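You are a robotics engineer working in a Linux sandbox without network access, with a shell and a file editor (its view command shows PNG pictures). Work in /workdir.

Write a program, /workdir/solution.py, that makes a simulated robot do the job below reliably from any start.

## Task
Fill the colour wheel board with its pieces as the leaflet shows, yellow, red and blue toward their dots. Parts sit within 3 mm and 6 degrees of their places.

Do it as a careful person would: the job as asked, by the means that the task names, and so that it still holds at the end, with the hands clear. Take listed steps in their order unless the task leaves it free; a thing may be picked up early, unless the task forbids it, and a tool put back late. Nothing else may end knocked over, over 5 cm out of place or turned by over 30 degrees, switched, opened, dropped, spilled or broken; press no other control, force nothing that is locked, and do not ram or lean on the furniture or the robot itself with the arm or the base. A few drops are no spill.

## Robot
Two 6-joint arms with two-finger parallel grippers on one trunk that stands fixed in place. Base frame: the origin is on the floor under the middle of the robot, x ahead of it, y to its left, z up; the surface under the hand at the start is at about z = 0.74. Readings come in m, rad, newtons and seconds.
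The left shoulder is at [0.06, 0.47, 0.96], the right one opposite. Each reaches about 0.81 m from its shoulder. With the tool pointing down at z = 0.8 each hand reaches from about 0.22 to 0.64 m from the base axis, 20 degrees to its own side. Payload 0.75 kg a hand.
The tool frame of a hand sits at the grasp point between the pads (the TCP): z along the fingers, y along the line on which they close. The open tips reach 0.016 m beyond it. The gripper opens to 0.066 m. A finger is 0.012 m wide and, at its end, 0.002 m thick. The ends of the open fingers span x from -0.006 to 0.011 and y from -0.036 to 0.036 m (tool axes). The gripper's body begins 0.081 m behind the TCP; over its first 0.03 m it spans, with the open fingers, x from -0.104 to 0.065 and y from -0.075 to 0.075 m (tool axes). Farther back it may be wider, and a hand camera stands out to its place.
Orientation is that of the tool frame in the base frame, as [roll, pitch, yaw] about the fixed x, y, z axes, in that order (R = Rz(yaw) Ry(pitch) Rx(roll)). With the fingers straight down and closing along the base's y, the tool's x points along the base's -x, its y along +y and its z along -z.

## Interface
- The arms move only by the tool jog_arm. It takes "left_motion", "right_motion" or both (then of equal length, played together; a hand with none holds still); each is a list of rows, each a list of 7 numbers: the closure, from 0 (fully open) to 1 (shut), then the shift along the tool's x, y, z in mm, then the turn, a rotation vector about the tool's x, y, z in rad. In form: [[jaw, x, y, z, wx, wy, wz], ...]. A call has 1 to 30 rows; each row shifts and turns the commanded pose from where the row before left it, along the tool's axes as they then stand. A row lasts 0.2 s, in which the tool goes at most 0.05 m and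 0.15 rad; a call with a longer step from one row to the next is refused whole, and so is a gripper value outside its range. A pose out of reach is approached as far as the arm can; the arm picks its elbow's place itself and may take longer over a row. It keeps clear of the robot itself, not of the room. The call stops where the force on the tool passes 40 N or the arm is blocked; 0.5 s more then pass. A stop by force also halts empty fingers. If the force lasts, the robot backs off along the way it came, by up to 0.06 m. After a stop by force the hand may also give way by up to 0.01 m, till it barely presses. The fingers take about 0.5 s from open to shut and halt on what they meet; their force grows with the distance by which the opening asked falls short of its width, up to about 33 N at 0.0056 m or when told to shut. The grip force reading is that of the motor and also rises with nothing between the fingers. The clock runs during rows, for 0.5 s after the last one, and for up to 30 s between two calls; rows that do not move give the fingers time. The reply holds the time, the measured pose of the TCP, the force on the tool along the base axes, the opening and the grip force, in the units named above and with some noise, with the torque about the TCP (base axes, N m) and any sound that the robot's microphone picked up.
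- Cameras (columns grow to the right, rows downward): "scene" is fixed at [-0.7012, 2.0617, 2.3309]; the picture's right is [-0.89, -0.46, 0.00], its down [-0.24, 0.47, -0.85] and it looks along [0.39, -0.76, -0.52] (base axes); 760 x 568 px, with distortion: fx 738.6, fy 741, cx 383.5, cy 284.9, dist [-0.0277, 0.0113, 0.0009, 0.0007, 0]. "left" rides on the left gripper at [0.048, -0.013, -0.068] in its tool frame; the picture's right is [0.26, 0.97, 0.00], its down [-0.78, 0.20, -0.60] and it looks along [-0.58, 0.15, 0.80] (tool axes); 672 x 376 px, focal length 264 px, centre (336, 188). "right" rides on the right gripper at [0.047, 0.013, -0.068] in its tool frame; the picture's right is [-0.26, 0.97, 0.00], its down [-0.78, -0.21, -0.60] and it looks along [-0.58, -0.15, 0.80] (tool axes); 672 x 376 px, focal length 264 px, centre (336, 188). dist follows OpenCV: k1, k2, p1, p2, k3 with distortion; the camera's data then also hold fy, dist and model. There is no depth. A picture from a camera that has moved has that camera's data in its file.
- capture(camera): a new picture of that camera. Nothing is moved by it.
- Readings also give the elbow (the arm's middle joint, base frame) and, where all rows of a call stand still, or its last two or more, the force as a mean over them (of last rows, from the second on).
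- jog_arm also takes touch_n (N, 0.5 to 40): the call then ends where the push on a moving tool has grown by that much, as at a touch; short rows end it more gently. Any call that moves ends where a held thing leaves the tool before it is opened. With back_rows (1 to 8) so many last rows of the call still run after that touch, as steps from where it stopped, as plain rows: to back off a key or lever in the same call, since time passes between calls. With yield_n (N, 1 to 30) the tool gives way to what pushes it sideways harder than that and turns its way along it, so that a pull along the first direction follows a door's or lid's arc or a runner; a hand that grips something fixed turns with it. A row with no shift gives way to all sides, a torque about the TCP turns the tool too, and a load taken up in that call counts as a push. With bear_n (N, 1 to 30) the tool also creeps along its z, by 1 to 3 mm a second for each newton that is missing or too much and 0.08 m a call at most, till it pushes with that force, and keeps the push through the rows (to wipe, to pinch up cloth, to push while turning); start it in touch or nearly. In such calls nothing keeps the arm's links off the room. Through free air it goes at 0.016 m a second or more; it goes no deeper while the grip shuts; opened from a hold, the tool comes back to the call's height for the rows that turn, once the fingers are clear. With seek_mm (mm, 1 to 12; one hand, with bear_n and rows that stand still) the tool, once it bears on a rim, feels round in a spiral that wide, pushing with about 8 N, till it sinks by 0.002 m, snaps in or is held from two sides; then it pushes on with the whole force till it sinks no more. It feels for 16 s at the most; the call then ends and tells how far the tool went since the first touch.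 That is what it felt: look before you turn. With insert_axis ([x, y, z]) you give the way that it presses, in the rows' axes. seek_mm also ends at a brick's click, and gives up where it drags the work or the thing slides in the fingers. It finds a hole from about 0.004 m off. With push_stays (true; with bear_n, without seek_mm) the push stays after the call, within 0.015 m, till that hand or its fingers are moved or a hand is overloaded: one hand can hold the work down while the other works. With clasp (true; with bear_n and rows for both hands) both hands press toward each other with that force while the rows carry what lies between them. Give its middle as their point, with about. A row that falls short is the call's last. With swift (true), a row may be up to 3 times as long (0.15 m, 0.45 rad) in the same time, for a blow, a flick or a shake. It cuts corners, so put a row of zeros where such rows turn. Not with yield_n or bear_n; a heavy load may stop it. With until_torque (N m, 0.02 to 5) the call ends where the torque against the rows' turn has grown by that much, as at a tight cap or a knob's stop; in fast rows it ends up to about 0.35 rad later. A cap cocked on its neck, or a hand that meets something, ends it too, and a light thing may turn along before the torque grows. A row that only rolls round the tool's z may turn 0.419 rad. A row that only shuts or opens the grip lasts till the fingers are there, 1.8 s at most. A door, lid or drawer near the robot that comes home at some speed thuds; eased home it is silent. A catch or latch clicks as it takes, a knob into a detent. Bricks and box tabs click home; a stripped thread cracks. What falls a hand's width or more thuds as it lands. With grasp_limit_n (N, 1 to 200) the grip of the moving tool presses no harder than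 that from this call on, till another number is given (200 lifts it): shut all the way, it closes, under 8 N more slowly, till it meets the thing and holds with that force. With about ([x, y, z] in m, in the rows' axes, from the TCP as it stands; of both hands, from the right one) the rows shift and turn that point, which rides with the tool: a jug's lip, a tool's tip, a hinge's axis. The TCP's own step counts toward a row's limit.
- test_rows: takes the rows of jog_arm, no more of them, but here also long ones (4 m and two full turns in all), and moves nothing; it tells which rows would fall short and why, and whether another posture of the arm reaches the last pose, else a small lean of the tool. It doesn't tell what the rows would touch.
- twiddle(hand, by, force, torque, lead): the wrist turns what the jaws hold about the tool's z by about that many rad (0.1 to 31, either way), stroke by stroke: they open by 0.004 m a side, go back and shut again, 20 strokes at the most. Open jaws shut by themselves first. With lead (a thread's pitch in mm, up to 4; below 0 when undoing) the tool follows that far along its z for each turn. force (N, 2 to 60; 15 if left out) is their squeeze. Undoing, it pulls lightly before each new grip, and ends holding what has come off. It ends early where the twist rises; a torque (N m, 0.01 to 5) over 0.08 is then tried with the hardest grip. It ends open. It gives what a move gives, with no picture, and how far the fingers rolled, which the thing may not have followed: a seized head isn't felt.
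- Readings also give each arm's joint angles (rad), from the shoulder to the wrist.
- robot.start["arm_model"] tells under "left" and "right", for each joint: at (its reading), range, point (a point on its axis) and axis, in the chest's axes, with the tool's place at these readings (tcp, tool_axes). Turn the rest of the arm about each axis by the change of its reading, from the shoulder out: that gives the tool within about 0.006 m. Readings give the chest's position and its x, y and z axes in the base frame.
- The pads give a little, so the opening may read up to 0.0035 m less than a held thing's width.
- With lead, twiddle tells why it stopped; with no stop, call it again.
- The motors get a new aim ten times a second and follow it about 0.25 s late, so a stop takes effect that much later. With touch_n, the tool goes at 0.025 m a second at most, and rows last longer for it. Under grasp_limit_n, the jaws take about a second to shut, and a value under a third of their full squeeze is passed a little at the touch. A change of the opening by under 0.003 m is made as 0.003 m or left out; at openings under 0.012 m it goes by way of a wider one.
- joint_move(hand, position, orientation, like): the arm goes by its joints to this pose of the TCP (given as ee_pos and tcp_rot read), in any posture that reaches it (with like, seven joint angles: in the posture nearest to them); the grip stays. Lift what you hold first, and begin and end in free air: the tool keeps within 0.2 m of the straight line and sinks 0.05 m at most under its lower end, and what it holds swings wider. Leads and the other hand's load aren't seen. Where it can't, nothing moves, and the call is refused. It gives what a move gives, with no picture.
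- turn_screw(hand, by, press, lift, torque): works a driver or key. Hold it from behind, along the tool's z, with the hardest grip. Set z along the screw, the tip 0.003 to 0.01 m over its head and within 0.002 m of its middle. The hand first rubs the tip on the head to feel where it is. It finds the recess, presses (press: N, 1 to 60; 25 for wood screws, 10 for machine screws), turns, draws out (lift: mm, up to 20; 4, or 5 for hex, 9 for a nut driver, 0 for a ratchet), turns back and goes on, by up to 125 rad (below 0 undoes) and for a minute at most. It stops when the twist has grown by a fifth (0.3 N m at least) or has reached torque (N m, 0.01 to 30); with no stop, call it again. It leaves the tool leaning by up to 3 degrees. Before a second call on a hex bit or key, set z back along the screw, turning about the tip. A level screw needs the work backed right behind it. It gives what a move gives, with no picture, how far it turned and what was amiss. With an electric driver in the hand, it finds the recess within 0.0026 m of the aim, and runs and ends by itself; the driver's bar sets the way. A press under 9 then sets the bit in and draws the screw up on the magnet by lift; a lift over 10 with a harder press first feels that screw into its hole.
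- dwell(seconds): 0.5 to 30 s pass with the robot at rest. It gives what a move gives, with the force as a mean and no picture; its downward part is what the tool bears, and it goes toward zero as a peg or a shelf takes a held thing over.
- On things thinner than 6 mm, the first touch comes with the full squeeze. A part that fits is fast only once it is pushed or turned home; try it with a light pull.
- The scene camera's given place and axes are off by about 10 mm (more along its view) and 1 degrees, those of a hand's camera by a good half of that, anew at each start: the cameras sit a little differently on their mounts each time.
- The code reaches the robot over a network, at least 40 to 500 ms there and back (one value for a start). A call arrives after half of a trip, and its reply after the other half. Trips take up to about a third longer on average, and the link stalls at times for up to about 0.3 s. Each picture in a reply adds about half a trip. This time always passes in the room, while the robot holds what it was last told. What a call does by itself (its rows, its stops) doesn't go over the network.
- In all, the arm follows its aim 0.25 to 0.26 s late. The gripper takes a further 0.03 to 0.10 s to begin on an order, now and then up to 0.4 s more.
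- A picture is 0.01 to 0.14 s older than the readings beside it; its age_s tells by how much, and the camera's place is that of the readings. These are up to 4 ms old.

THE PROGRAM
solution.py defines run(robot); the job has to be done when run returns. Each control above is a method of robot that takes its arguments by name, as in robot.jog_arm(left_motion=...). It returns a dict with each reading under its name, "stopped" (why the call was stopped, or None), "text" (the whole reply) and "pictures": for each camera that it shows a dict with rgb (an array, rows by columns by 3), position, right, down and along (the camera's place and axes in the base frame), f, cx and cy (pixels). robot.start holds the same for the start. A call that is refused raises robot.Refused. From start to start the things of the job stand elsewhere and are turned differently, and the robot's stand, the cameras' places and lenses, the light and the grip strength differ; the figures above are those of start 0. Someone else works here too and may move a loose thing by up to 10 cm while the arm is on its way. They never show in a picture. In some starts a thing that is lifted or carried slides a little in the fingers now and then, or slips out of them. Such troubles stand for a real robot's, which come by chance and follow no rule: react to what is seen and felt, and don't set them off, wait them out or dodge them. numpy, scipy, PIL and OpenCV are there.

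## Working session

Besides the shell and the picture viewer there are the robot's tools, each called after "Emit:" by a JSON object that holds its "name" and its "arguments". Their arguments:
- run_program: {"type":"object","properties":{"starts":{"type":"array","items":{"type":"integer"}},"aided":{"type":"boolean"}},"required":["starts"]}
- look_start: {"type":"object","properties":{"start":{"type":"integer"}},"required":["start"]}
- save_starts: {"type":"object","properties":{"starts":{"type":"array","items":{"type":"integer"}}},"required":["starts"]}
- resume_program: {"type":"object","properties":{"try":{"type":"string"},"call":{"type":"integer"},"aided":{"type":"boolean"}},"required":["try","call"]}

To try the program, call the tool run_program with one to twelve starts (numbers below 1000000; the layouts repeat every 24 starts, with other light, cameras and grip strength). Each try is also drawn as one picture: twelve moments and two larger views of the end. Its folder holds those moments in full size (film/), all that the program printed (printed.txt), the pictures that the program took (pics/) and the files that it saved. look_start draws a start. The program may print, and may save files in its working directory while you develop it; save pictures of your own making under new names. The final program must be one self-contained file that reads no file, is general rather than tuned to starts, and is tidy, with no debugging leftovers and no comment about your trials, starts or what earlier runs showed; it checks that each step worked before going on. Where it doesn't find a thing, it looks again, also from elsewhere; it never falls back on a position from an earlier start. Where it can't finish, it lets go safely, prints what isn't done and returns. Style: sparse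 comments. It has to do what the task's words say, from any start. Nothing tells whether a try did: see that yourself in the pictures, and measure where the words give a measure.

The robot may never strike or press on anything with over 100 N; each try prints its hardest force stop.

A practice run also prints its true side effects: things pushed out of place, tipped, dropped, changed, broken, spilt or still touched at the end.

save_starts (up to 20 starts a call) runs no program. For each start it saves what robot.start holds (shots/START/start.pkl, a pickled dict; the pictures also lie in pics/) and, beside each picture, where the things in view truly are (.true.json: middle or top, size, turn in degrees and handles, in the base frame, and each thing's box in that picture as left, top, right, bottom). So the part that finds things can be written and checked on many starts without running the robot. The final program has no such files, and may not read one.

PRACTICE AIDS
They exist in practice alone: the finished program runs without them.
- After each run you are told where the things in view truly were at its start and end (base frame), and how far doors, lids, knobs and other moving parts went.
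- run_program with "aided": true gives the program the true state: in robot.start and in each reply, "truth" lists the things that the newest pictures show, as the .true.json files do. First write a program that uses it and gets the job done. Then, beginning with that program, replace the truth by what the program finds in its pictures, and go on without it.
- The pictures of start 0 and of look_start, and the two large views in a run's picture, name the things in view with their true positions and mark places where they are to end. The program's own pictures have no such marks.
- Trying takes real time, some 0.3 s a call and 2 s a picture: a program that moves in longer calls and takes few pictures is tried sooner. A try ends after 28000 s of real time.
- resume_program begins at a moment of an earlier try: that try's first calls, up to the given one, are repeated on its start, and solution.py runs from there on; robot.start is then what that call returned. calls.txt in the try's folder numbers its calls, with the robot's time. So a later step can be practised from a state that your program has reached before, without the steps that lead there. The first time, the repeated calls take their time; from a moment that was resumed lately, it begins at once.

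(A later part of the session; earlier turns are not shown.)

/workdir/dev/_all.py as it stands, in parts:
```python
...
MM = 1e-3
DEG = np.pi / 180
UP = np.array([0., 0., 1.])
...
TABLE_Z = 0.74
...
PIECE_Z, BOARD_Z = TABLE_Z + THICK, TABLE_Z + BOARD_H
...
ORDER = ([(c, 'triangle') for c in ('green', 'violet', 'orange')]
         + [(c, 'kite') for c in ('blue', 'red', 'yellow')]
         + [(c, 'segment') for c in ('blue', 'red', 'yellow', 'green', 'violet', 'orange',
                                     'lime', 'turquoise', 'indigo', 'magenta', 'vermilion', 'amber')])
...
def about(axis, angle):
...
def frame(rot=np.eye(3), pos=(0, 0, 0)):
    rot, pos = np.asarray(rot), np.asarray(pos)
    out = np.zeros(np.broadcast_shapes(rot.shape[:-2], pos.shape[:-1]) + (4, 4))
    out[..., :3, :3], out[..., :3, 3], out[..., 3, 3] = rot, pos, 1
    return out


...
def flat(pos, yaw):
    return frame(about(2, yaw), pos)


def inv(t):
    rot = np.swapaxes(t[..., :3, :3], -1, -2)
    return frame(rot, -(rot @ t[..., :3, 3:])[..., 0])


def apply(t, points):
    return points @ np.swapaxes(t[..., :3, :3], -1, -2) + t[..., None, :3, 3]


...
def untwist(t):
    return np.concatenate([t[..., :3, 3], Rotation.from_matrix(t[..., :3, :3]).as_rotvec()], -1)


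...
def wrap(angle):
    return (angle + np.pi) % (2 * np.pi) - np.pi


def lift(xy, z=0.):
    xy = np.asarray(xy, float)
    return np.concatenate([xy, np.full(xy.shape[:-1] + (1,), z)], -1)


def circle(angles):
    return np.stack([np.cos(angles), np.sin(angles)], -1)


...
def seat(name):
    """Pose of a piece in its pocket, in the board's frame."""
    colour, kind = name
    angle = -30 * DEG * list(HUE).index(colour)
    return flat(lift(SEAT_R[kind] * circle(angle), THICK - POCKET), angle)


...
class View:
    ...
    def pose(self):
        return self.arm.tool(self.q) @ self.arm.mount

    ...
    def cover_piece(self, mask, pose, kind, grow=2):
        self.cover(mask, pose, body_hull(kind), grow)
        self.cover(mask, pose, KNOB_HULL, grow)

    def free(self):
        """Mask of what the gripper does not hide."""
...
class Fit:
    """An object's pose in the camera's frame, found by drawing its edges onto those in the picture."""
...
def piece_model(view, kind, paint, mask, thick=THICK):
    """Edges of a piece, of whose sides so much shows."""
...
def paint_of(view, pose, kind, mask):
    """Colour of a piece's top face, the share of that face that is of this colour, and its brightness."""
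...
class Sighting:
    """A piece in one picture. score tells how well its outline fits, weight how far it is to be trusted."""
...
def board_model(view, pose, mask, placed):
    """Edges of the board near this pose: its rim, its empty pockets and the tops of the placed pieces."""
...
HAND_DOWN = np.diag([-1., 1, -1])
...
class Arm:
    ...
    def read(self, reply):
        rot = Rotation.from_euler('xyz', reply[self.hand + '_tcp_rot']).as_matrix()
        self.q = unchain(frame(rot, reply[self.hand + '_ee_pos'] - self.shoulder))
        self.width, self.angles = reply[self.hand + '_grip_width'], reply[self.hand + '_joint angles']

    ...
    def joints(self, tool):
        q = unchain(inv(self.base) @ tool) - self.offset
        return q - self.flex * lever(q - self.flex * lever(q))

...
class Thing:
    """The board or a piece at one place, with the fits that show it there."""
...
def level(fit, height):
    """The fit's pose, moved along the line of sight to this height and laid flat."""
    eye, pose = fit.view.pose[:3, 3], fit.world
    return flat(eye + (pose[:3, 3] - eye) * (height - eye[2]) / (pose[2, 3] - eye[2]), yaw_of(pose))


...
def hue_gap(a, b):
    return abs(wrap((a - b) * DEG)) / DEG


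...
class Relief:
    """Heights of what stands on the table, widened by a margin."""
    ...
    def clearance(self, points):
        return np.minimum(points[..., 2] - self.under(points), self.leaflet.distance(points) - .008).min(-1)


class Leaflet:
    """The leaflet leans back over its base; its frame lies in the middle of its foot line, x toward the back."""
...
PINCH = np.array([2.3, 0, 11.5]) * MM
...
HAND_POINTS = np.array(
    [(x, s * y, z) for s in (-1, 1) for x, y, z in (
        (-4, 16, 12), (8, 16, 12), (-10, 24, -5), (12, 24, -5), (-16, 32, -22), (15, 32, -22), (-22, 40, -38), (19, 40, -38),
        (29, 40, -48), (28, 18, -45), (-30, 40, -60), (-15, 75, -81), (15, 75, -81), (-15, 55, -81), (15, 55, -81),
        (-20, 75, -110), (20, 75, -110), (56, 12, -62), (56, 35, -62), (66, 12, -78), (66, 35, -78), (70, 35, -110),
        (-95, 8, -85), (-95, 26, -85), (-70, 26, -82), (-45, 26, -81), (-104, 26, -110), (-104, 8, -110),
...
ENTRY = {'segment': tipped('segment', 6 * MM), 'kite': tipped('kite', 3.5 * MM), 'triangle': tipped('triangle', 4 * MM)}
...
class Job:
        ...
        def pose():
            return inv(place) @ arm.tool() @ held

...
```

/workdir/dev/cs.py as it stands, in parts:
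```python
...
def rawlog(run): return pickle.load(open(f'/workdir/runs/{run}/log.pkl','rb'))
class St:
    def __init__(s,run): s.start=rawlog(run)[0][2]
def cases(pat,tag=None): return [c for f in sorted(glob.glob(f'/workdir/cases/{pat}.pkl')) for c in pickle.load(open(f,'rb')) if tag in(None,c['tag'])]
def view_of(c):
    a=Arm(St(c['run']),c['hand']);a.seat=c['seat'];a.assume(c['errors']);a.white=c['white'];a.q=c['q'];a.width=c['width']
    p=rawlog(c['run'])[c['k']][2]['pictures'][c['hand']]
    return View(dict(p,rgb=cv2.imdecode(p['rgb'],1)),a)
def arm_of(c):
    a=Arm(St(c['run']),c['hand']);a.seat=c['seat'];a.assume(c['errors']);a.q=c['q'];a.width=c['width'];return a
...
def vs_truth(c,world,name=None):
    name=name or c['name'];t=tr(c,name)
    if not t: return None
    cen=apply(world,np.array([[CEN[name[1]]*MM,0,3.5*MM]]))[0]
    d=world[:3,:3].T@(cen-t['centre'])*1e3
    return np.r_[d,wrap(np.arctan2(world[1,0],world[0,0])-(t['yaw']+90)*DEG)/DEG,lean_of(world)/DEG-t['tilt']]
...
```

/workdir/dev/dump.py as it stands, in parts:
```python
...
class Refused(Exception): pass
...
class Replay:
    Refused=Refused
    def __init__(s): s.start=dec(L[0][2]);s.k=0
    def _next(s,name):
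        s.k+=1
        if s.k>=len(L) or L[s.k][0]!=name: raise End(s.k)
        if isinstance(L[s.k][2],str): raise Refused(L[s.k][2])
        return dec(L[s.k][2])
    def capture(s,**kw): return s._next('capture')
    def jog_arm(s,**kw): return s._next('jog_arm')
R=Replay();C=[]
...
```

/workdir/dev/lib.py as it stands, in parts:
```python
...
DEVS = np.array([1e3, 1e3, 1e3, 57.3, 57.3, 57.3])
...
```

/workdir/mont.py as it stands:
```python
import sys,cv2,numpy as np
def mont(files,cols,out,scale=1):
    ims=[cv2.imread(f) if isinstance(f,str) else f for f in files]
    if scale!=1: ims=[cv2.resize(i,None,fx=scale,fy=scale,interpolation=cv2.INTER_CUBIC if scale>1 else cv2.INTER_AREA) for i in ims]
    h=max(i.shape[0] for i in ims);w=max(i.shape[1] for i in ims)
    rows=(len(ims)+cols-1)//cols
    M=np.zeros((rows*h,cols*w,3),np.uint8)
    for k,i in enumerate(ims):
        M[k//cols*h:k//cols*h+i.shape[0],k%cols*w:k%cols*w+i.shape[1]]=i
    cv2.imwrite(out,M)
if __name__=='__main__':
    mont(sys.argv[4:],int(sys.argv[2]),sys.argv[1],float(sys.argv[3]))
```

View /workdir/runs/015_start14/film.png

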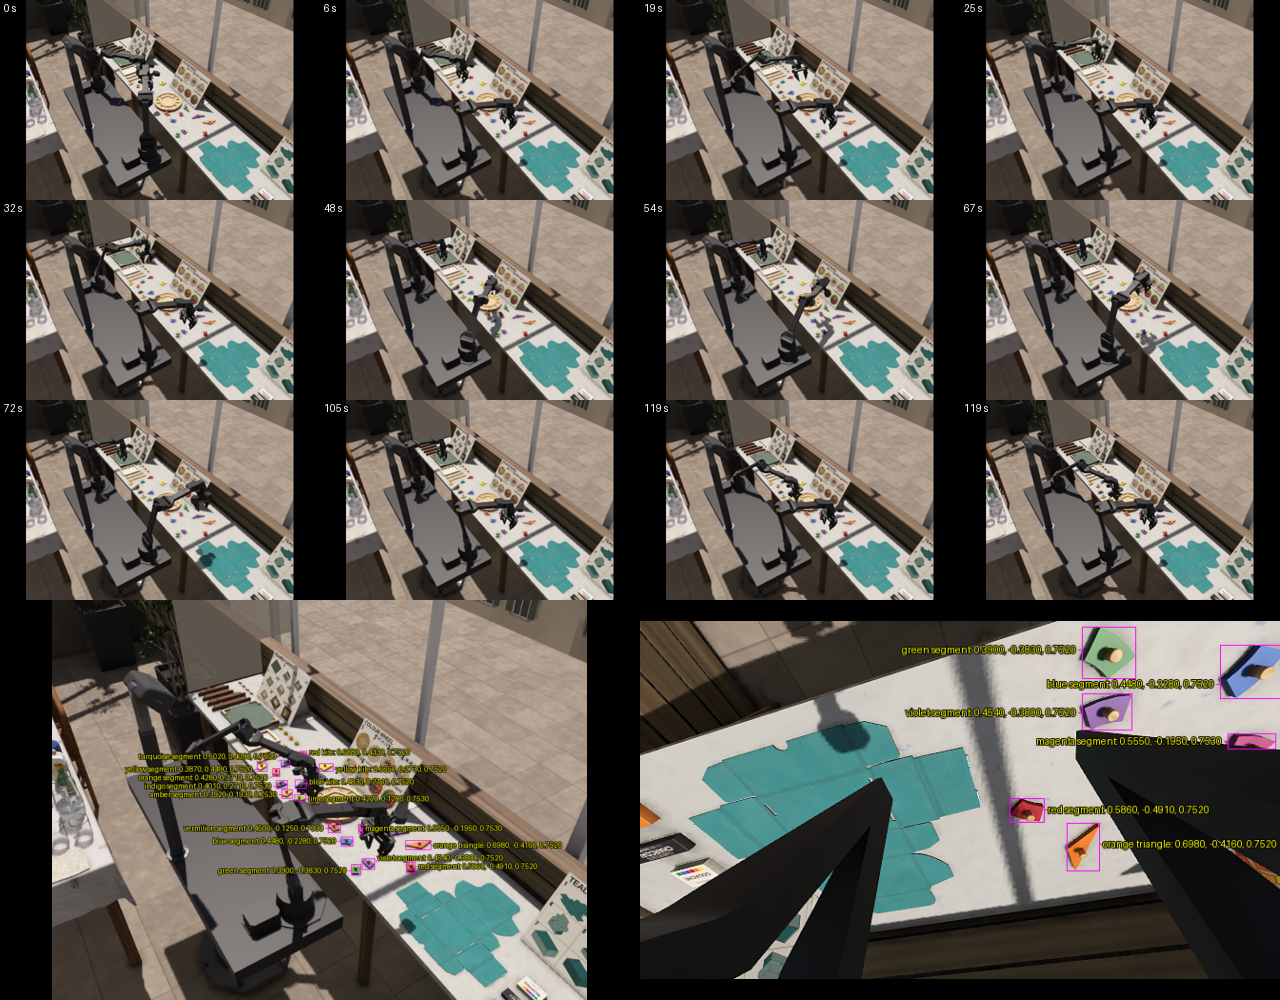

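```bash
cd /workdir && export OMP_NUM_THREADS=1 && python - <<'E'
s=open('dev/cs.py').read()
s=s.replace("""    def __init__(s,run): s.start=rawlog(run)[0][2]
""","""    Refused=Refused
    def __init__(s,run): s.start=rawlog(run)[0][2]
    def joint_move(s,**k): raise Refused()
""")
open('dev/cs.py','w').write(s)
s=open('dev/dump.py').read()
s=s.replace("""    def jog_arm(s,**kw)""","""    def joint_move(s,**kw): return s._next('joint_move')
    def jog_arm(s,**kw)""")
open('dev/dump.py','w').write(s)
s=open('dev/lib.py').read()
s=s.replace("""    def jog_arm(s,**kw)""","""    def joint_move(s,**kw): return s._next('joint_move')
    def jog_arm(s,**kw)""")
open('dev/lib.py','w').write(s)
E
cat > dev/p7.py <<'E'
from cs import *
name=('yellow','segment')
board=flat((.545,0,BOARD_Z),0)
placed=[Thing(n[1],board@seat(n)) for n in ORDER[:8]]
rel=Relief(board,placed,Leaflet(flat((.545+.14,-.015,TABLE_Z),0)))
for run in('013_start14','013_start21','013_start6','013_start0','013_start5','013_start18'):
  C=cases(run)
  for h in('left','right'):
    c=[c for c in C if c['hand']==h][-1];arm=arm_of(c)
    print(run,h,'offset',(arm.offset*1e3).round(),'flex',(arm.flex*1e3).round())
    pocket=board@seat(name)
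    for tilt in(46,49,52,55,58):
        out=[]
        for yaw in(25,35,45,55,65):
            yaw=yaw*(1 if h=='right' else -1)
            t=tilt*DEG
            g=frame(about(2,yaw*DEG)@about(1,-t)@HAND_DOWN,(3+5*np.sin(t)+5*np.cos(t))*MM*UP)@frame(pos=-PINCH)
            T=np.array([pocket@g,pocket@ENTRY['segment']@g])
            q=arm.joints(T);gap=rel.clearance(apply(T,HAND_POINTS))*1e3
            out.append(f'{q[0,1]:.2f}/{q[1,1]:.2f} e{q[:,2].min():.2f} w{q[:,4].min():.2f} g{gap[0]:3.0f}/{gap[1]:3.0f}')
        if run in('013_start14','013_start21') or tilt==52: print('  ',tilt,' | '.join(out))
E
python dev/p7.py
```

```text
013_start14 left offset [ 13.   1.  -2.  -2.  55. -23.] flex [  0.   7. -33.  -3.  26.   0.]
   46 1.33/1.24 e0.41 w0.38 g  6/ -4 | 1.27/1.19 e0.53 w0.24 g  6/ -4 | 1.27/1.19 e0.52 w0.21 g  6/ -1 | 1.35/1.21 e0.36 w0.32 g  9/ 11 | 1.44/1.28 e0.19 w0.51 g  9/ 10
   49 1.27/1.22 e0.56 w0.32 g  2/-10 | 1.23/1.18 e0.64 w0.16 g  2/ -9 | 1.23/1.17 e0.64 w0.11 g  8/  7 | 1.28/1.19 e0.53 w0.24 g  8/  9 | 1.45/1.26 e0.19 w0.45 g  8/  7
   52 1.24/1.21 e0.65 w0.29 g -3/-16 | 1.20/1.17 e0.73 w0.11 g -3/-15 | 1.20/1.17 e0.72 w0.02 g  8/  2 | 1.25/1.19 e0.63 w0.19 g  8/  2 | 1.39/1.25 e0.34 w0.41 g  8/  3
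   55 1.22/1.21 e0.72 w0.28 g -8/-22 | 1.18/1.17 e0.80 w0.10 g -8/-21 | 1.19/1.16 e0.79 w-0.01 g  8/ -4 | 1.23/1.18 e0.70 w0.18 g  6/ -2 | 1.33/1.24 e0.48 w0.38 g  6/  0
   58 1.21/1.21 e0.78 w0.26 g-13/-27 | 1.17/1.18 e0.85 w0.07 g-13/-27 | 1.18/1.17 e0.84 w0.06 g  3/ -9 | 1.22/1.19 e0.76 w0.19 g  3/-22 | 1.31/1.24 e0.56 w0.38 g  3/ -4
013_start14 right offset [ 18.  -8.   0. -15.  -7.  28.] flex [  0.   4. -11.   1.  -3.   0.]
   46 1.33/1.24 e0.41 w0.44 g  6/ -4 | 1.27/1.19 e0.53 w0.30 g  6/ -4 | 1.27/1.19 e0.52 w0.27 g  6/ -1 | 1.35/1.21 e0.36 w0.38 g  9/ 11 | 1.44/1.28 e0.19 w0.57 g  9/ 10
   49 1.27/1.22 e0.56 w0.39 g  2/-10 | 1.23/1.18 e0.65 w0.22 g  2/ -9 | 1.23/1.17 e0.64 w0.17 g  8/  7 | 1.28/1.19 e0.53 w0.30 g  8/  9 | 1.45/1.26 e0.19 w0.51 g  8/  7
   52 1.24/1.21 e0.66 w0.36 g -3/-16 | 1.20/1.17 e0.74 w0.17 g -3/-15 | 1.20/1.16 e0.73 w0.08 g  8/  2 | 1.25/1.19 e0.63 w0.25 g  8/  2 | 1.39/1.25 e0.35 w0.47 g  8/  3
   55 1.22/1.21 e0.73 w0.35 g -8/-22 | 1.18/1.17 e0.80 w0.16 g -8/-21 | 1.19/1.16 e0.80 w0.05 g  8/ -4 | 1.23/1.18 e0.71 w0.23 g  6/ -2 | 1.33/1.24 e0.49 w0.45 g  6/  0
   58 1.21/1.21 e0.79 w0.32 g-13/-27 | 1.17/1.18 e0.86 w0.14 g-13/-27 | 1.18/1.17 e0.85 w0.12 g  3/ -9 | 1.22/1.19 e0.77 w0.25 g  3/-22 | 1.31/1.24 e0.57 w0.44 g  3/ -4
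013_start21 left offset [ 14. -10.  11. -35.   2. -41.] flex [  0.  -3.   2.  -3. -11.   0.]
   46 1.33/1.24 e0.41 w0.43 g  6/ -4 | 1.27/1.20 e0.53 w0.29 g  6/ -4 | 1.28/1.19 e0.52 w0.26 g  6/ -1 | 1.36/1.21 e0.36 w0.37 g  9/ 11 | 1.44/1.29 e0.19 w0.56 g  9/ 10
   49 1.27/1.22 e0.56 w0.38 g  2/-10 | 1.23/1.18 e0.65 w0.21 g  2/ -9 | 1.23/1.18 e0.64 w0.16 g  8/  7 | 1.29/1.20 e0.53 w0.29 g  8/  9 | 1.45/1.26 e0.19 w0.50 g  8/  7
   52 1.24/1.22 e0.65 w0.35 g -3/-16 | 1.20/1.18 e0.73 w0.16 g -3/-15 | 1.21/1.17 e0.72 w0.07 g  8/  2 | 1.25/1.19 e0.63 w0.24 g  8/  2 | 1.39/1.25 e0.35 w0.46 g  8/  3
   55 1.22/1.21 e0.73 w0.34 g -8/-22 | 1.19/1.18 e0.80 w0.15 g -8/-21 | 1.19/1.17 e0.79 w0.04 g  8/ -4 | 1.23/1.19 e0.70 w0.23 g  6/ -2 | 1.34/1.24 e0.48 w0.44 g  6/  0
   58 1.21/1.22 e0.78 w0.31 g-13/-27 | 1.18/1.18 e0.85 w0.13 g-13/-27 | 1.18/1.17 e0.84 w0.12 g  3/ -9 | 1.22/1.19 e0.76 w0.24 g  3/-22 | 1.31/1.24 e0.57 w0.43 g  3/ -4
013_start21 right offset [  4.   3.  -3.  -3.  -4. -24.] flex [  0.   5. -11.  12.  16.   0.]
   46 1.32/1.23 e0.42 w0.44 g  6/ -4 | 1.26/1.19 e0.54 w0.30 g  6/ -4 | 1.27/1.18 e0.53 w0.27 g  6/ -1 | 1.35/1.21 e0.36 w0.38 g  9/ 11 | 1.43/1.28 e0.20 w0.57 g  9/ 10
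   49 1.26/1.22 e0.56 w0.38 g  2/-10 | 1.22/1.18 e0.65 w0.22 g  2/ -9 | 1.23/1.17 e0.64 w0.17 g  8/  7 | 1.28/1.19 e0.53 w0.30 g  8/  9 | 1.45/1.25 e0.20 w0.51 g  8/  7
   52 1.23/1.21 e0.66 w0.35 g -3/-16 | 1.20/1.17 e0.74 w0.17 g -3/-15 | 1.20/1.16 e0.73 w0.08 g  8/  2 | 1.24/1.18 e0.64 w0.25 g  8/  2 | 1.38/1.24 e0.35 w0.46 g  8/  3
   55 1.21/1.21 e0.73 w0.34 g -8/-22 | 1.18/1.17 e0.80 w0.16 g -8/-21 | 1.18/1.16 e0.80 w0.05 g  8/ -4 | 1.22/1.18 e0.71 w0.23 g  6/ -2 | 1.33/1.24 e0.49 w0.44 g  6/  0
   58 1.20/1.21 e0.79 w0.32 g-13/-27 | 1.17/1.17 e0.86 w0.14 g-13/-27 | 1.17/1.16 e0.85 w0.12 g  3/ -9 | 1.21/1.18 e0.77 w0.25 g  3/-22 | 1.31/1.24 e0.57 w0.44 g  3/ -4
013_start6 left offset [-17.  -2.  -4.  54.  -3.  23.] flex [  0.  -1. -14.  -4.   3.   0.]
   52 1.23/1.20 e0.67 w0.35 g -3/-16 | 1.19/1.17 e0.75 w0.16 g -3/-15 | 1.19/1.16 e0.74 w0.08 g  8/  2 | 1.24/1.18 e0.65 w0.25 g  8/  2 | 1.37/1.24 e0.37 w0.46 g  8/  3
013_start6 right offset [-11.   0.  -3.  29.   0.  34.] flex [  0.   9. -31.  19.  24.   0.]
   52 1.23/1.21 e0.66 w0.35 g -3/-16 | 1.20/1.17 e0.74 w0.16 g -3/-15 | 1.20/1.16 e0.73 w0.07 g  8/  2 | 1.25/1.19 e0.64 w0.25 g  8/  2 | 1.38/1.24 e0.37 w0.46 g  8/  3
013_start0 left offset [  6.  -5.   8. -22.  21. -30.] flex [  0.  -5.   4. -12.  -5.   0.]
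   52 1.24/1.21 e0.66 w0.33 g -3/-16 | 1.20/1.17 e0.74 w0.14 g -3/-15 | 1.20/1.16 e0.73 w0.05 g  8/  2 | 1.25/1.19 e0.63 w0.22 g  8/  2 | 1.39/1.25 e0.35 w0.44 g  8/  3
013_start0 right offset [ 0.  5. -6. -4. 38. 16.] flex [ 0. 11. -6.  6.  4.  0.]
   52 1.23/1.21 e0.67 w0.31 g -3/-16 | 1.19/1.17 e0.75 w0.13 g -3/-15 | 1.20/1.16 e0.74 w0.04 g  8/  2 | 1.24/1.18 e0.65 w0.21 g  8/  2 | 1.38/1.24 e0.37 w0.42 g  8/  3
013_start5 left offset [  9.  -4.  -5. -30.   6.  -8.] flex [  0.   3. -15.  -5.  11.   0.]
   52 1.23/1.21 e0.67 w0.34 g -3/-16 | 1.20/1.17 e0.74 w0.16 g -3/-15 | 1.20/1.16 e0.74 w0.07 g  8/  2 | 1.25/1.18 e0.64 w0.24 g  8/  2 | 1.38/1.24 e0.36 w0.45 g  8/  3
013_start5 right offset [  2.  -6.   3. -12.  11.  27.] flex [ 0.  1.  1.  6. -6.  0.]
   52 1.23/1.21 e0.66 w0.34 g -3/-16 | 1.20/1.17 e0.74 w0.15 g -3/-15 | 1.20/1.16 e0.73 w0.06 g  8/  2 | 1.25/1.18 e0.64 w0.24 g  8/  2 | 1.38/1.24 e0.36 w0.45 g  8/  3
013_start18 left offset [ -2.  -5.  -4.  -6. -15. 100.] flex [  0.  -1.  -7. -16.  -9.   0.]
   52 1.24/1.21 e0.66 w0.36 g -3/-16 | 1.20/1.17 e0.74 w0.18 g -3/-15 | 1.20/1.16 e0.73 w0.09 g  8/  2 | 1.25/1.18 e0.63 w0.26 g  8/  2 | 1.39/1.24 e0.34 w0.48 g  8/  3
013_start18 right offset [-24.  -2.   2.  61.  -0. -29.] flex [ 0.  1.  4.  4. -7.  0.]
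   52 1.23/1.21 e0.66 w0.35 g -3/-16 | 1.20/1.17 e0.74 w0.16 g -3/-15 | 1.20/1.16 e0.73 w0.08 g  8/  2 | 1.25/1.18 e0.64 w0.25 g  8/  2 | 1.39/1.24 e0.35 w0.46 g  8/  3
```

```bash
cd /workdir && export OMP_NUM_THREADS=1 && cat > dev/b4.py <<'E'
from cs import *
# board fit: single start against several starts
import time
rows=[]
for c in cases(sys.argv[1],'board'):
    if len(c['placed'])<int(sys.argv[2]): continue
    v=view_of(c);mask=v.free();start=c['start']
    if c['held'] is not None: v.cover_piece(mask,inv(v.arm.mount)@c['held'],c['name'][1],4)
    for n,p in c['loose'].items(): v.cover_piece(mask,inv(v.pose)@p,n[1])
    placed={n:Thing(n[1],p) for n,p in c['placed'].items()}
    model=board_model(v,start,mask,placed);sig=[3*MM]*2+[MM]+[.2*DEG]*2+[DEG];t0=time.time()
    f0=Fit(v,start,model,sig,(8,6,4,3,2,2))
    fs=[Fit(v,start@frame(pos=m),model,sig,(5,4,3,2,2),start) for m in np.vstack([np.zeros(3),lift(4*MM*circle(np.arange(6)*60*DEG))])]
    f1=max([f0]+fs,key=lambda f:f.support)
    d=untwist(inv(f0.pose)@f1.pose)*DEVS
    rows.append((f0.score,f1.score,norm(d[:3])))
    if norm(d[:3])>1.2 or f1.score<.36: print(c['run'][9:],c['k'],len(placed),c['held'] is not None,f'{f0.score:.2f}/{f0.support:.0f} -> {f1.score:.2f}/{f1.support:.0f}',(untwist(inv(start)@f0.pose)*DEVS)[[0,1,2,5]].round(1),(untwist(inv(start)@f1.pose)*DEVS)[[0,1,2,5]].round(1),f'{time.time()-t0:.1f}s')
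r=np.array(rows);print(len(r),np.percentile(r,[1,5,50,95],axis=0))
E
(python dev/b4.py '013_start[056]' 0 > v/o1.txt & python dev/b4.py '013_start[12]?' 0 > v/o2.txt; wait); cat v/o1.txt v/o2.txt
```

```text
0 423 11 True 0.11/36 -> 0.39/138 [-0.5  0.3  0.1 -0.8] [-10.8   3.5   1.1  -2.4] 0.4s
0 423 11 True 0.10/32 -> 0.36/132 [-0.4  2.   0.7 -0.9] [-10.7   4.5   0.9   0.1] 0.4s
0 423 11 True 0.14/51 -> 0.41/145 [-3.4  4.1  0.2 -1.2] [-6.9  9.3  0.5 -1.5] 0.3s
0 423 11 True 0.20/69 -> 0.39/140 [-4.2  6.9  0.4 -1.7] [-6.1  9.9  0.6 -0.7] 0.3s
0 423 11 True 0.13/39 -> 0.39/134 [ 0.6 -0.9 -0.4  1.1] [-5.2 10.4  0.5 -0.7] 0.3s
0 423 11 True 0.15/47 -> 0.39/138 [ 1.  -0.3  0.3 -1.1] [-4.3 10.7  0.8  1.6] 0.3s
6 598 12 True 0.50/90 -> 0.51/102 [-0.   0.8 -0.1 -0.3] [ 1.4  0.4 -0.4  0.2] 0.3s
6 739 17 True 0.13/41 -> 0.44/123 [-3.4  0.7 -0.7 -0.3] [-12.6   0.3   0.6  -0.3] 0.4s
6 739 17 True 0.18/58 -> 0.20/63 [-3.8  1.5 -0.8  1.3] [-5.5  1.3 -0.5 -1.1] 0.4s
6 739 17 True 0.18/63 -> 0.18/64 [-1.   2.3 -0.1 -2.4] [-0.9  2.3 -0.3 -2.4] 0.5s
6 739 17 True 0.12/36 -> 0.16/49 [-1.2 -0.1 -0.5 -0.1] [-5.8  1.8 -0.4  0.3] 0.4s
6 739 17 True 0.15/44 -> 0.15/47 [-0.7 -1.  -0.2  2.6] [-5.2  2.3 -0.6  0.1] 0.4s
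6 739 17 True 0.16/49 -> 0.18/53 [-0.7 -0.6 -1.1 -1.7] [-5.   2.3 -1.1  1. ] 0.5s
6 739 17 True 0.20/62 -> 0.50/143 [-3.3  3.5 -1.   0.8] [-10.2   7.6   0.5  -2.9] 0.5s
6 739 17 True 0.18/62 -> 0.19/63 [-0.8  2.2 -0.3 -2.6] [-1.7  2.1 -0.6 -2.8] 0.5s
6 739 17 True 0.15/45 -> 0.17/56 [-3.   2.8 -0.7  0.3] [-5.3  5.6 -0.4 -0.1] 0.4s
6 739 17 True 0.15/45 -> 0.16/51 [-0.8 -0.8 -0.4  2.4] [-3.3  4.5 -0.8  0.3] 0.5s
6 739 17 True 0.16/50 -> 0.19/61 [-0.8  0.8 -0.7 -1.6] [-3.7  5.2 -0.9  1.4] 0.5s
6 739 17 True 0.15/46 -> 0.44/126 [-1.4  3.4 -1.2 -0.7] [-6.  11.1  0.7 -0.3] 0.4s
259 [[0.12 0.17 0.  ]
 [0.18 0.39 0.  ]
 [0.69 0.69 0.01]
 [0.84 0.84 3.75]]
14 307 5 True 0.06/11 -> 0.09/19 [ 1.6 -2.   1.  -0.5] [ 5.5 -0.6 -0.1  1.2] 0.1s
14 808 16 True 0.51/84 -> 0.54/89 [ 0.7  0.9 -0.3  0. ] [-0.7 -1.   0.8  0.8] 0.2s
14 810 16 True 0.17/53 -> 0.48/131 [-1.1 -1.   0.1 -2.4] [-11.5  -2.5  -0.1   0.1] 0.5s
14 810 16 True 0.15/45 -> 0.56/148 [-2.  -3.   0.5 -1.4] [-11.3   0.5   0.1   4.1] 0.4s
14 810 16 True 0.17/52 -> 0.48/128 [-1.5 -0.3  0.1 -2.4] [-11.2   3.6  -0.2  -0.1] 0.4s
14 810 16 True 0.15/45 -> 0.46/119 [-3.2 -1.8  0.3 -1.4] [-9.8  6.2  0.1  3.8] 0.3s
14 812 16 True 0.51/84 -> 0.57/93 [ 0.6  0.7 -0.4  0. ] [-0.7 -1.1  0.6  0.9] 0.2s
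18 732 17 False 0.52/131 -> 0.55/142 [-0.5 -0.8 -0.2  0. ] [ 0.3  0.  -0.8  0.6] 0.5s
21 816 16 True 0.52/93 -> 0.55/93 [ 0.8  0.4 -0.3  0.3] [-0.2 -0.9  0.6  0.9] 0.2s
21 818 16 True 0.45/63 -> 0.48/70 [-1.5 -1.2  0.8  1.1] [-0.   0.3  0.2 -0.2] 0.2s
21 835 16 True 0.47/72 -> 0.50/75 [-0.9 -0.   0.4  0.6] [ 0.5  1.3 -0.2 -0.5] 0.2s
337 [[0.17 0.41 0.  ]
 [0.41 0.42 0.  ]
 [0.63 0.64 0.01]
 [0.81 0.82 0.49]]
```

```bash
cd /workdir && export OMP_NUM_THREADS=1 && cat > dev/h9.py <<'E'
from cs import *
# pick: local fit from the guess against what the run took
for c in cases(sys.argv[1],'pick'):
    v=view_of(c);kind=c['name'][1];mask=v.free();start=inv(v.pose)@c['guess']
    paint=paint_of(v,start,kind,mask)[0]
    s=Sighting(kind,Fit(v,start,piece_model(v,kind,paint,mask),[.004]*3+[DEG,DEG,5*DEG],(12,8,5,3,2,1.5)),mask)
    a=vs_truth(c,level(s.fit,PIECE_Z) if c['guess'][2,3]==PIECE_Z else s.fit.world);b=vs_truth(c,v.pose@c['pose'])
    d=untwist(inv(s.fit.pose)@c['pose'])*DEVS
    if s.score<.6 or norm(d[:2])>1 or abs(d[5])>1.5 or hue_gap(s.hue,c['hues'][c['name']])>8:
        print(c['run'][9:],c['k'],*c['name'],f"local {s.score:.2f} fit {s.fit.score:.2f} hue {wrap((s.hue-c['hues'][c['name']])*DEG)/DEG:.0f} chroma {abs(s.paint):.2f} shown {s.shown:.2f}",a if a is None else a.round(1),f"| run {c['score']:.2f}",b if b is None else b.round(1))
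E
(python dev/h9.py '013_start[056]' > v/o1.txt & python dev/h9.py '013_start[12]?' > v/o2.txt; wait); cat v/o1.txt v/o2.txt
```

```text
0 536 magenta segment local 0.00 fit 0.00 hue 141 chroma 0.00 shown 1.00 [91.5 10.7 -0.5 -1.1  0. ] | run 0.00 [77.  30.  -8.5  0.6 47.7]
5 125 orange triangle local 0.00 fit 0.00 hue 168 chroma 0.00 shown 0.97 [ 67.7 -57.6   0.5   1.7   0. ] | run 0.00 [ 63.9 -39.6  29.9 -24.8  35.5]
5 593 orange segment local 0.19 fit 0.25 hue -2 chroma 0.48 shown 1.00 [-9.9 -2.6 -5.4  0.   0.8] | run 0.87 [ 0.8 -1.8  0.8 -0.4  1.4]
5 595 orange segment local 0.81 fit 0.81 hue -3 chroma 0.53 shown 0.94 [ 0.8 -1.6  1.1 -0.2  1.6] | run 0.42 [ 0.9  3.5  4.3  2.4 19.1]
5 598 orange segment local 0.22 fit 0.24 hue -4 chroma 0.59 shown 1.00 [-0.4  1.5  3.5 -5.5 18.9] | run 0.67 [ 0.4 -1.8  0.4  0.5  1.1]
5 601 orange segment local 0.54 fit 0.54 hue -4 chroma 0.46 shown 0.97 [ 1.  -1.7  1.3 -0.8  1.5] | run 0.60 [ 0.1  0.7 -1.3 -1.7  6. ]
6 77 violet triangle local 0.01 fit 0.01 hue -60 chroma 0.02 shown 1.00 [-80.3 -36.6   0.5  19.6   0.1] | run 0.00 [-75.7 -56.7  61.3  11.9  24.3]
6 105 violet triangle local 0.56 fit 0.57 hue -6 chroma 0.44 shown 0.97 None | run 0.85 None
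6 440 violet segment local 0.80 fit 0.81 hue -8 chroma 0.45 shown 1.00 [-0.3 -0.6 -1.3  0.1  0.4] | run 0.80 [-0.2 -0.6 -1.2 -0.1  0.7]
14 97 violet triangle local 0.65 fit 0.65 hue -9 chroma 0.44 shown 1.00 [-0.4 -1.1 -7.4  1.1  1.4] | run 0.55 [ 3.2 -2.7 -6.1  0.5  7.3]
14 157 violet triangle local 0.81 fit 0.82 hue -11 chroma 0.45 shown 1.00 [ 4.6 -4.5  0.5  0.9  0. ] | run 0.82 [ 4.7 -4.4  0.   0.9  0.7]
14 184 violet triangle local 0.75 fit 0.75 hue -10 chroma 0.45 shown 0.85 [ 5.1 -7.5  3.2  0.2  1.7] | run 0.75 [ 5.3 -7.8  2.9  0.5  1.8]
14 207 violet triangle local 0.73 fit 0.73 hue -10 chroma 0.45 shown 0.89 [ 5.7 -6.9  2.6  0.3  3.5] | run 0.75 [ 5.6 -7.3  1.8  0.6  1.9]
14 414 green segment local 0.75 fit 0.75 hue 10 chroma 0.40 shown 0.99 [ 3.3 -3.1  0.5  0.9  0. ] | run 0.75 [ 2.9 -3.4 -1.6  0.9  0.3]
14 444 green segment local 0.62 fit 0.63 hue 9 chroma 0.40 shown 1.00 [-6.9  7.9  0.5  1.4  0. ] | run 0.65 [-6.4  6.8 -1.1  1.4  0.8]
14 652 indigo segment local 0.53 fit 0.53 hue 2 chroma 0.23 shown 1.00 [-3.4 -8.8 -0.5  1.1  0. ] | run 0.56 [-3.8 -8.7 -1.4  1.1  0.3]
14 770 amber segment local 0.44 fit 0.44 hue -8 chroma 0.62 shown 1.00 [-7.3  8.2 -1.6  0.7  5.4] | run 0.51 [-3.5  6.5 -5.5  3.1  4.7]
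18 76 violet triangle local 0.85 fit 0.85 hue -10 chroma 0.44 shown 1.00 [ 0.2 -1.8  0.5  0.   0. ] | run 0.86 [-0.  -1.8  3.1  0.   0.6]
18 237 blue kite local 0.00 fit 0.00 hue 144 chroma 0.00 shown 0.00 [ 378.7   71.5  -91.5 -147.2 -133. ] | run 0.00 [ 388.5   44.1  -89.7 -143.1 -132.4]
18 298 red kite local 0.02 fit 0.04 hue 9 chroma 0.02 shown 1.00 [-11.8 -24.5   0.5  -0.7   0. ] | run 0.64 [-1.1  5.5 -1.8 -0.8  0.3]
21 78 violet triangle local 0.83 fit 0.83 hue -11 chroma 0.45 shown 0.88 [ 0.5  0.8  0.5 -0.1  0. ] | run 0.84 [ 0.4  0.9  1.3 -0.   0.7]
21 144 red kite local 0.62 fit 0.63 hue -1 chroma 0.71 shown 1.00 [ 2.8 -0.   0.5  0.7  0. ] | run 0.61 [ 2.3  0.8 -0.7  1.   1.2]
21 303 green segment local 0.72 fit 0.73 hue 8 chroma 0.42 shown 1.00 [-0.7  1.8  0.5  0.9  0. ] | run 0.72 [-0.9  1.7 -0.4  0.9  0.1]
21 461 violet segment local 0.73 fit 0.73 hue -13 chroma 0.44 shown 1.00 [-0.1  0.3  0.5 -0.2  0. ] | run 0.73 [-0.6 -0.5 -1.1 -0.2  0.6]
21 466 violet segment local 0.86 fit 0.87 hue -12 chroma 0.44 shown 1.00 [-0.   0.4  0.5  0.   0. ] | run 0.88 [-0.7 -0.4 -1.2 -0.3  1. ]
21 470 violet segment local 0.85 fit 0.86 hue -12 chroma 0.44 shown 1.00 [-0.   0.3  0.5  0.1  0. ] | run 0.87 [-0.6 -0.5 -1.  -0.1  1.2]
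21 474 violet segment local 0.74 fit 0.74 hue -11 chroma 0.43 shown 1.00 [ 0.2  0.5  0.5 -0.3  0. ] | run 0.73 [ 0.3  0.5 -0.3 -0.3  0.2]
21 563 orange segment local 0.53 fit 0.55 hue -1 chroma 0.35 shown 1.00 [-1.   0.   0.5  0.6  0. ] | run 0.29 [ 0.5  1.9 -1.6 -4.6 22.8]
21 862 amber segment local 0.10 fit 0.40 hue -8 chroma 0.61 shown 1.00 [-1.1  0.8 -0.5  1.3  0. ] | run 0.52 [-0.7  0.8 -3.8 -1.6 20.2]
```

```bash
cd /workdir && awk '$1>=700 && $1<=760' runs/013_start21/notes.txt | cut -c1-110 | grep -v "^[0-9]* \(plan\|down\|truth\)"; echo; awk '$1>=548 && $1<=580' runs/013_start0/notes.txt | cut -c1-110; grep -c above runs/013*/notes.txt;  grep -c level runs/013*/notes.txt
```

```text
700 entry [ 4.8 -0.1  7.8] [ 11.1   0.9 -11.2  -0.1]
701 entry [ 4.  -0.7  7.6] [ 10.6   0.4 -10.    0. ]
702 entry [ 4.  -0.9  6.8] [ 9.6  0.2 -9.5 -0.1]
705 held 0.81/48 0.8123 [ 0.5  0.8 -2.3 -0.4 -0.5 -0.1] 11.7
705 board 0.67/224 [-0.5 -0.2  0.1 -0.1 -0.1 -0. ]
707 held 0.81/48 0.8119 [ 0.2  0.  -0.   0.2 -0.3 -0.8] 11.7
707 board 0.53/206 [-0.1 -0.   0.4 -0.1 -0.  -0.2]
711 above [ 6.1 -0.2  6.4] [ 9.3  0.3 -9.8 -0. ]
712 entry [ 4.9 -0.2  6.2] [ 9.   0.2 -9.4 -0.2]
713 entry [4.8 0.1 4.4] [ 7.1  0.2 -9.3 -0.1]
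714 entry [4.7 0.  4.2] [ 6.9  0.3 -9.3  0.1]
717 held 0.79/48 0.7879 [ 0.1 -0.1  0.1 -0.  -0.1  0.5] 11.7
717 board 0.62/324 [-0.4 -0.   0.4 -0.  -0.1  0.1]
719 held 0.78/48 0.784 [ 0.1 -0.  -0.2  0.1 -0.2 -0.4] 11.7
719 board 0.55/209 [ 0.3 -0.3 -0.2 -0.1 -0.1 -0.2]
723 above [ 3.6 -1.6 13. ] [ 15.9  -0.6 -10.    0.4]
724 entry [ 5.2 -0.   4. ] [  7.1  -0.3 -10.7  -0.1]
725 entry [4.7 0.1 3.9] [  7.   -0.2 -10.7   0.3]
726 entry [4.9 0.  4. ] [  7.1  -0.2 -10.8   0.2]
727 SETBACK ('magenta', 'segment') it does not go into its pocket
731 held 0.80/49 0.8016 [ 0.2 -0.  -0.   0.2 -0.4 -0.3] 11.7
737 board 0.61/1175 [ 0.1  0.2  0.3  0.  -0.1 -0.1]
739 board 0.62/969 [ 0.3 -0.1  0.1 -0.1 -0.1  0. ]
741 board 0.60/1043 [ 0.3 -0.2  0.4 -0.   0.   0. ]
741 seated 0.5848 [ 0.5 -0.4 -0.6] 0.6662 [  7.8   1.3 -16.   -0.3   0.3   0.1]
741 seated 0.767 [ 0.4 -0.3  0.2] 0.6847 [ -7.   -3.1 -13.2  -0.1  -0.1  -0. ]
741 seated 0.769 [ 0.7 -0.1  0.3] 0.7834 [ 0.4 -0.1  0.9 -0.1 -1.2  0.3]
741 seated 0.9099 [ 0.5 -1.   0.2] 0.9148 [ 0.4 -1.1  0.4  0.7 -0.5  0.3]
741 seated 0.6731 [ 0.4 -0.4  0. ] 0.8755 [ 0.5  0.3  4.2  0.3  0.5 -0.1]
741 seated 0.6843 [ 1.  -0.6 -0. ] 0.6544 [ 2.3 -0.   2.8  1.5  0.4 -0.2]
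741 seated 0.8246 [ 0.7  1.  -0.1] 0.8586 [ 0.6  0.7  1.5  0.4 -0.1 -0. ]
741 seated 0.6402 [0.7 0.3 0. ] 0.6447 [ 1.9 -2.5 -3.7 -0.4  0.4 -0.7]
741 seated 0.786 [-0.  -0.   0.3] 0.7314 [ 0.1  0.2 -1.  -0.9  0.3  0.4]
741 seated 0.7424 [ 0.2 -0.3  0.6] 0.7472 [ 0.1 -0.7  0.1 -1.2 -0.8 -0.1]
741 seated 0.7498 [ 0.2  0.2 -0.4] 0.7166 [ 0.9  0.8 -1.9 -0.2  1.   0.1]
741 seated 0.5344 [ 0.5  0.4 -0.1] 0.6507 [10.9 -1.8 -3.2  0.6 16.7  0.3]
741 seated 0.5691 [ 0.3 -0.2 -0.3] 0.6032 [ 3.6 -0.5 -1.1 -1.7 20.8 -1.5]
743 pick 0.71/119 1 0.7041 -0.3915 [-1.   0.   0.   0.   0.  -0.4]
750 held 0.86/75 0.8599 [ 0.1  0.1 -0.3  0.1 -0.2 -0.4] 11.7
752 held 0.74/74 0.7424 [-0.3 -0.2 -0.8 -0.1  0.3 -0.2] 11.7
752 board 0.71/182 [ 0.5 -0.3 -0.1 -0.  -0.  -0.1]
754 held 0.77/75 0.7745 [ 0.4  0.2  0.5  0.2 -0.4  0.1] 11.7
754 board 0.73/96 [-0.1  0.3  0.1 -0.1 -0.1 -0.2]
758 above [ 6.  -0.   9.4] [ 12.6  -0.7 -11.    0.2]
759 entry [7.1 1.1 2.6] [  5.9  -0.4 -11.3   0.3]
760 slid [-0.6  0.6  4.1] [  7.   -0.3 -10.1   0.4]

549 held 0.64/65 0.637 [ 0.   0.1  0.3  0.4 -0.2 -0.1] 11.5
549 board 0.63/266 [ 0.5 -0.  -0.4  0.1 -0.1 -0.3]
553 above [ 4.8 -0.   5.5] [ 8.2  0.2 -9.2 -0. ]
554 entry [5.1 0.3 4.9] [ 7.6  0.3 -9.1  0. ]
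555 entry [5.  0.4 4.8] [ 7.5  0.4 -9.1 -0. ]
556 entry [5.  0.  4.5] [ 7.2  0.2 -9.2  0.1]
559 held 0.71/66 0.7098 [ 0.   0.1  0.   0.1 -0.   0.1] 11.5
559 board 0.71/375 [-0.8 -0.  -0.6  0.  -0.1  0.3]
561 held 0.66/67 0.656 [ 0.1  0.1 -0.1  0.3 -0.2  0.2] 11.5
561 board 0.63/263 [ 0.2 -0.  -0.5  0.  -0.1 -0.3]
565 above [ 5.6 -0.   6.5] [  9.5  -0.5 -10.3   0.1]
566 entry [ 6.  -0.3  4.3] [  7.4  -0.5 -10.4   0. ]
567 entry [ 5.5 -0.5  3.9] [  6.8  -0.6 -10.2  -0. ]
568 entry [ 5.3 -0.   3.9] [  6.8  -0.4 -10.1  -0.4]
571 held 0.69/67 0.6929 [ 0.1  0.3  0.3  0.2 -0.1  0.1] 11.5
571 board 0.71/421 [-0.5 -0.2 -0.3  0.1 -0.2  0.3]
573 held 0.60/67 0.5981 [ 0.1  0.  -0.   0.3 -0.2  0.1] 11.5
573 board 0.67/276 [ 0.1  0.2 -0.8  0.1 -0.1 -0.2]
574 above [ 5.6  0.8 10.1] [ 13.    0.1 -10.2   0.1]
575 entry [7.2 0.6 4.3] [  7.4  -0.2 -10.6  -0.3]
576 entry [6.  0.3 4. ] [  7.   -0.3 -10.4   0.1]
577 entry [ 5.3 -0.   3.7] [  6.7  -0.5 -10.2   0.2]
578 SETBACK ('magenta', 'segment') it does not go into its pocket
runs/013_start0/notes.txt:25
runs/013_start14/notes.txt:27
runs/013_start18/notes.txt:22
runs/013_start21/notes.txt:22
runs/013_start5/notes.txt:24
runs/013_start6/notes.txt:19
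runs/013_start0/notes.txt:21
runs/013_start14/notes.txt:21
runs/013_start18/notes.txt:19
runs/013_start21/notes.txt:18
runs/013_start5/notes.txt:23
runs/013_start6/notes.txt:19
```

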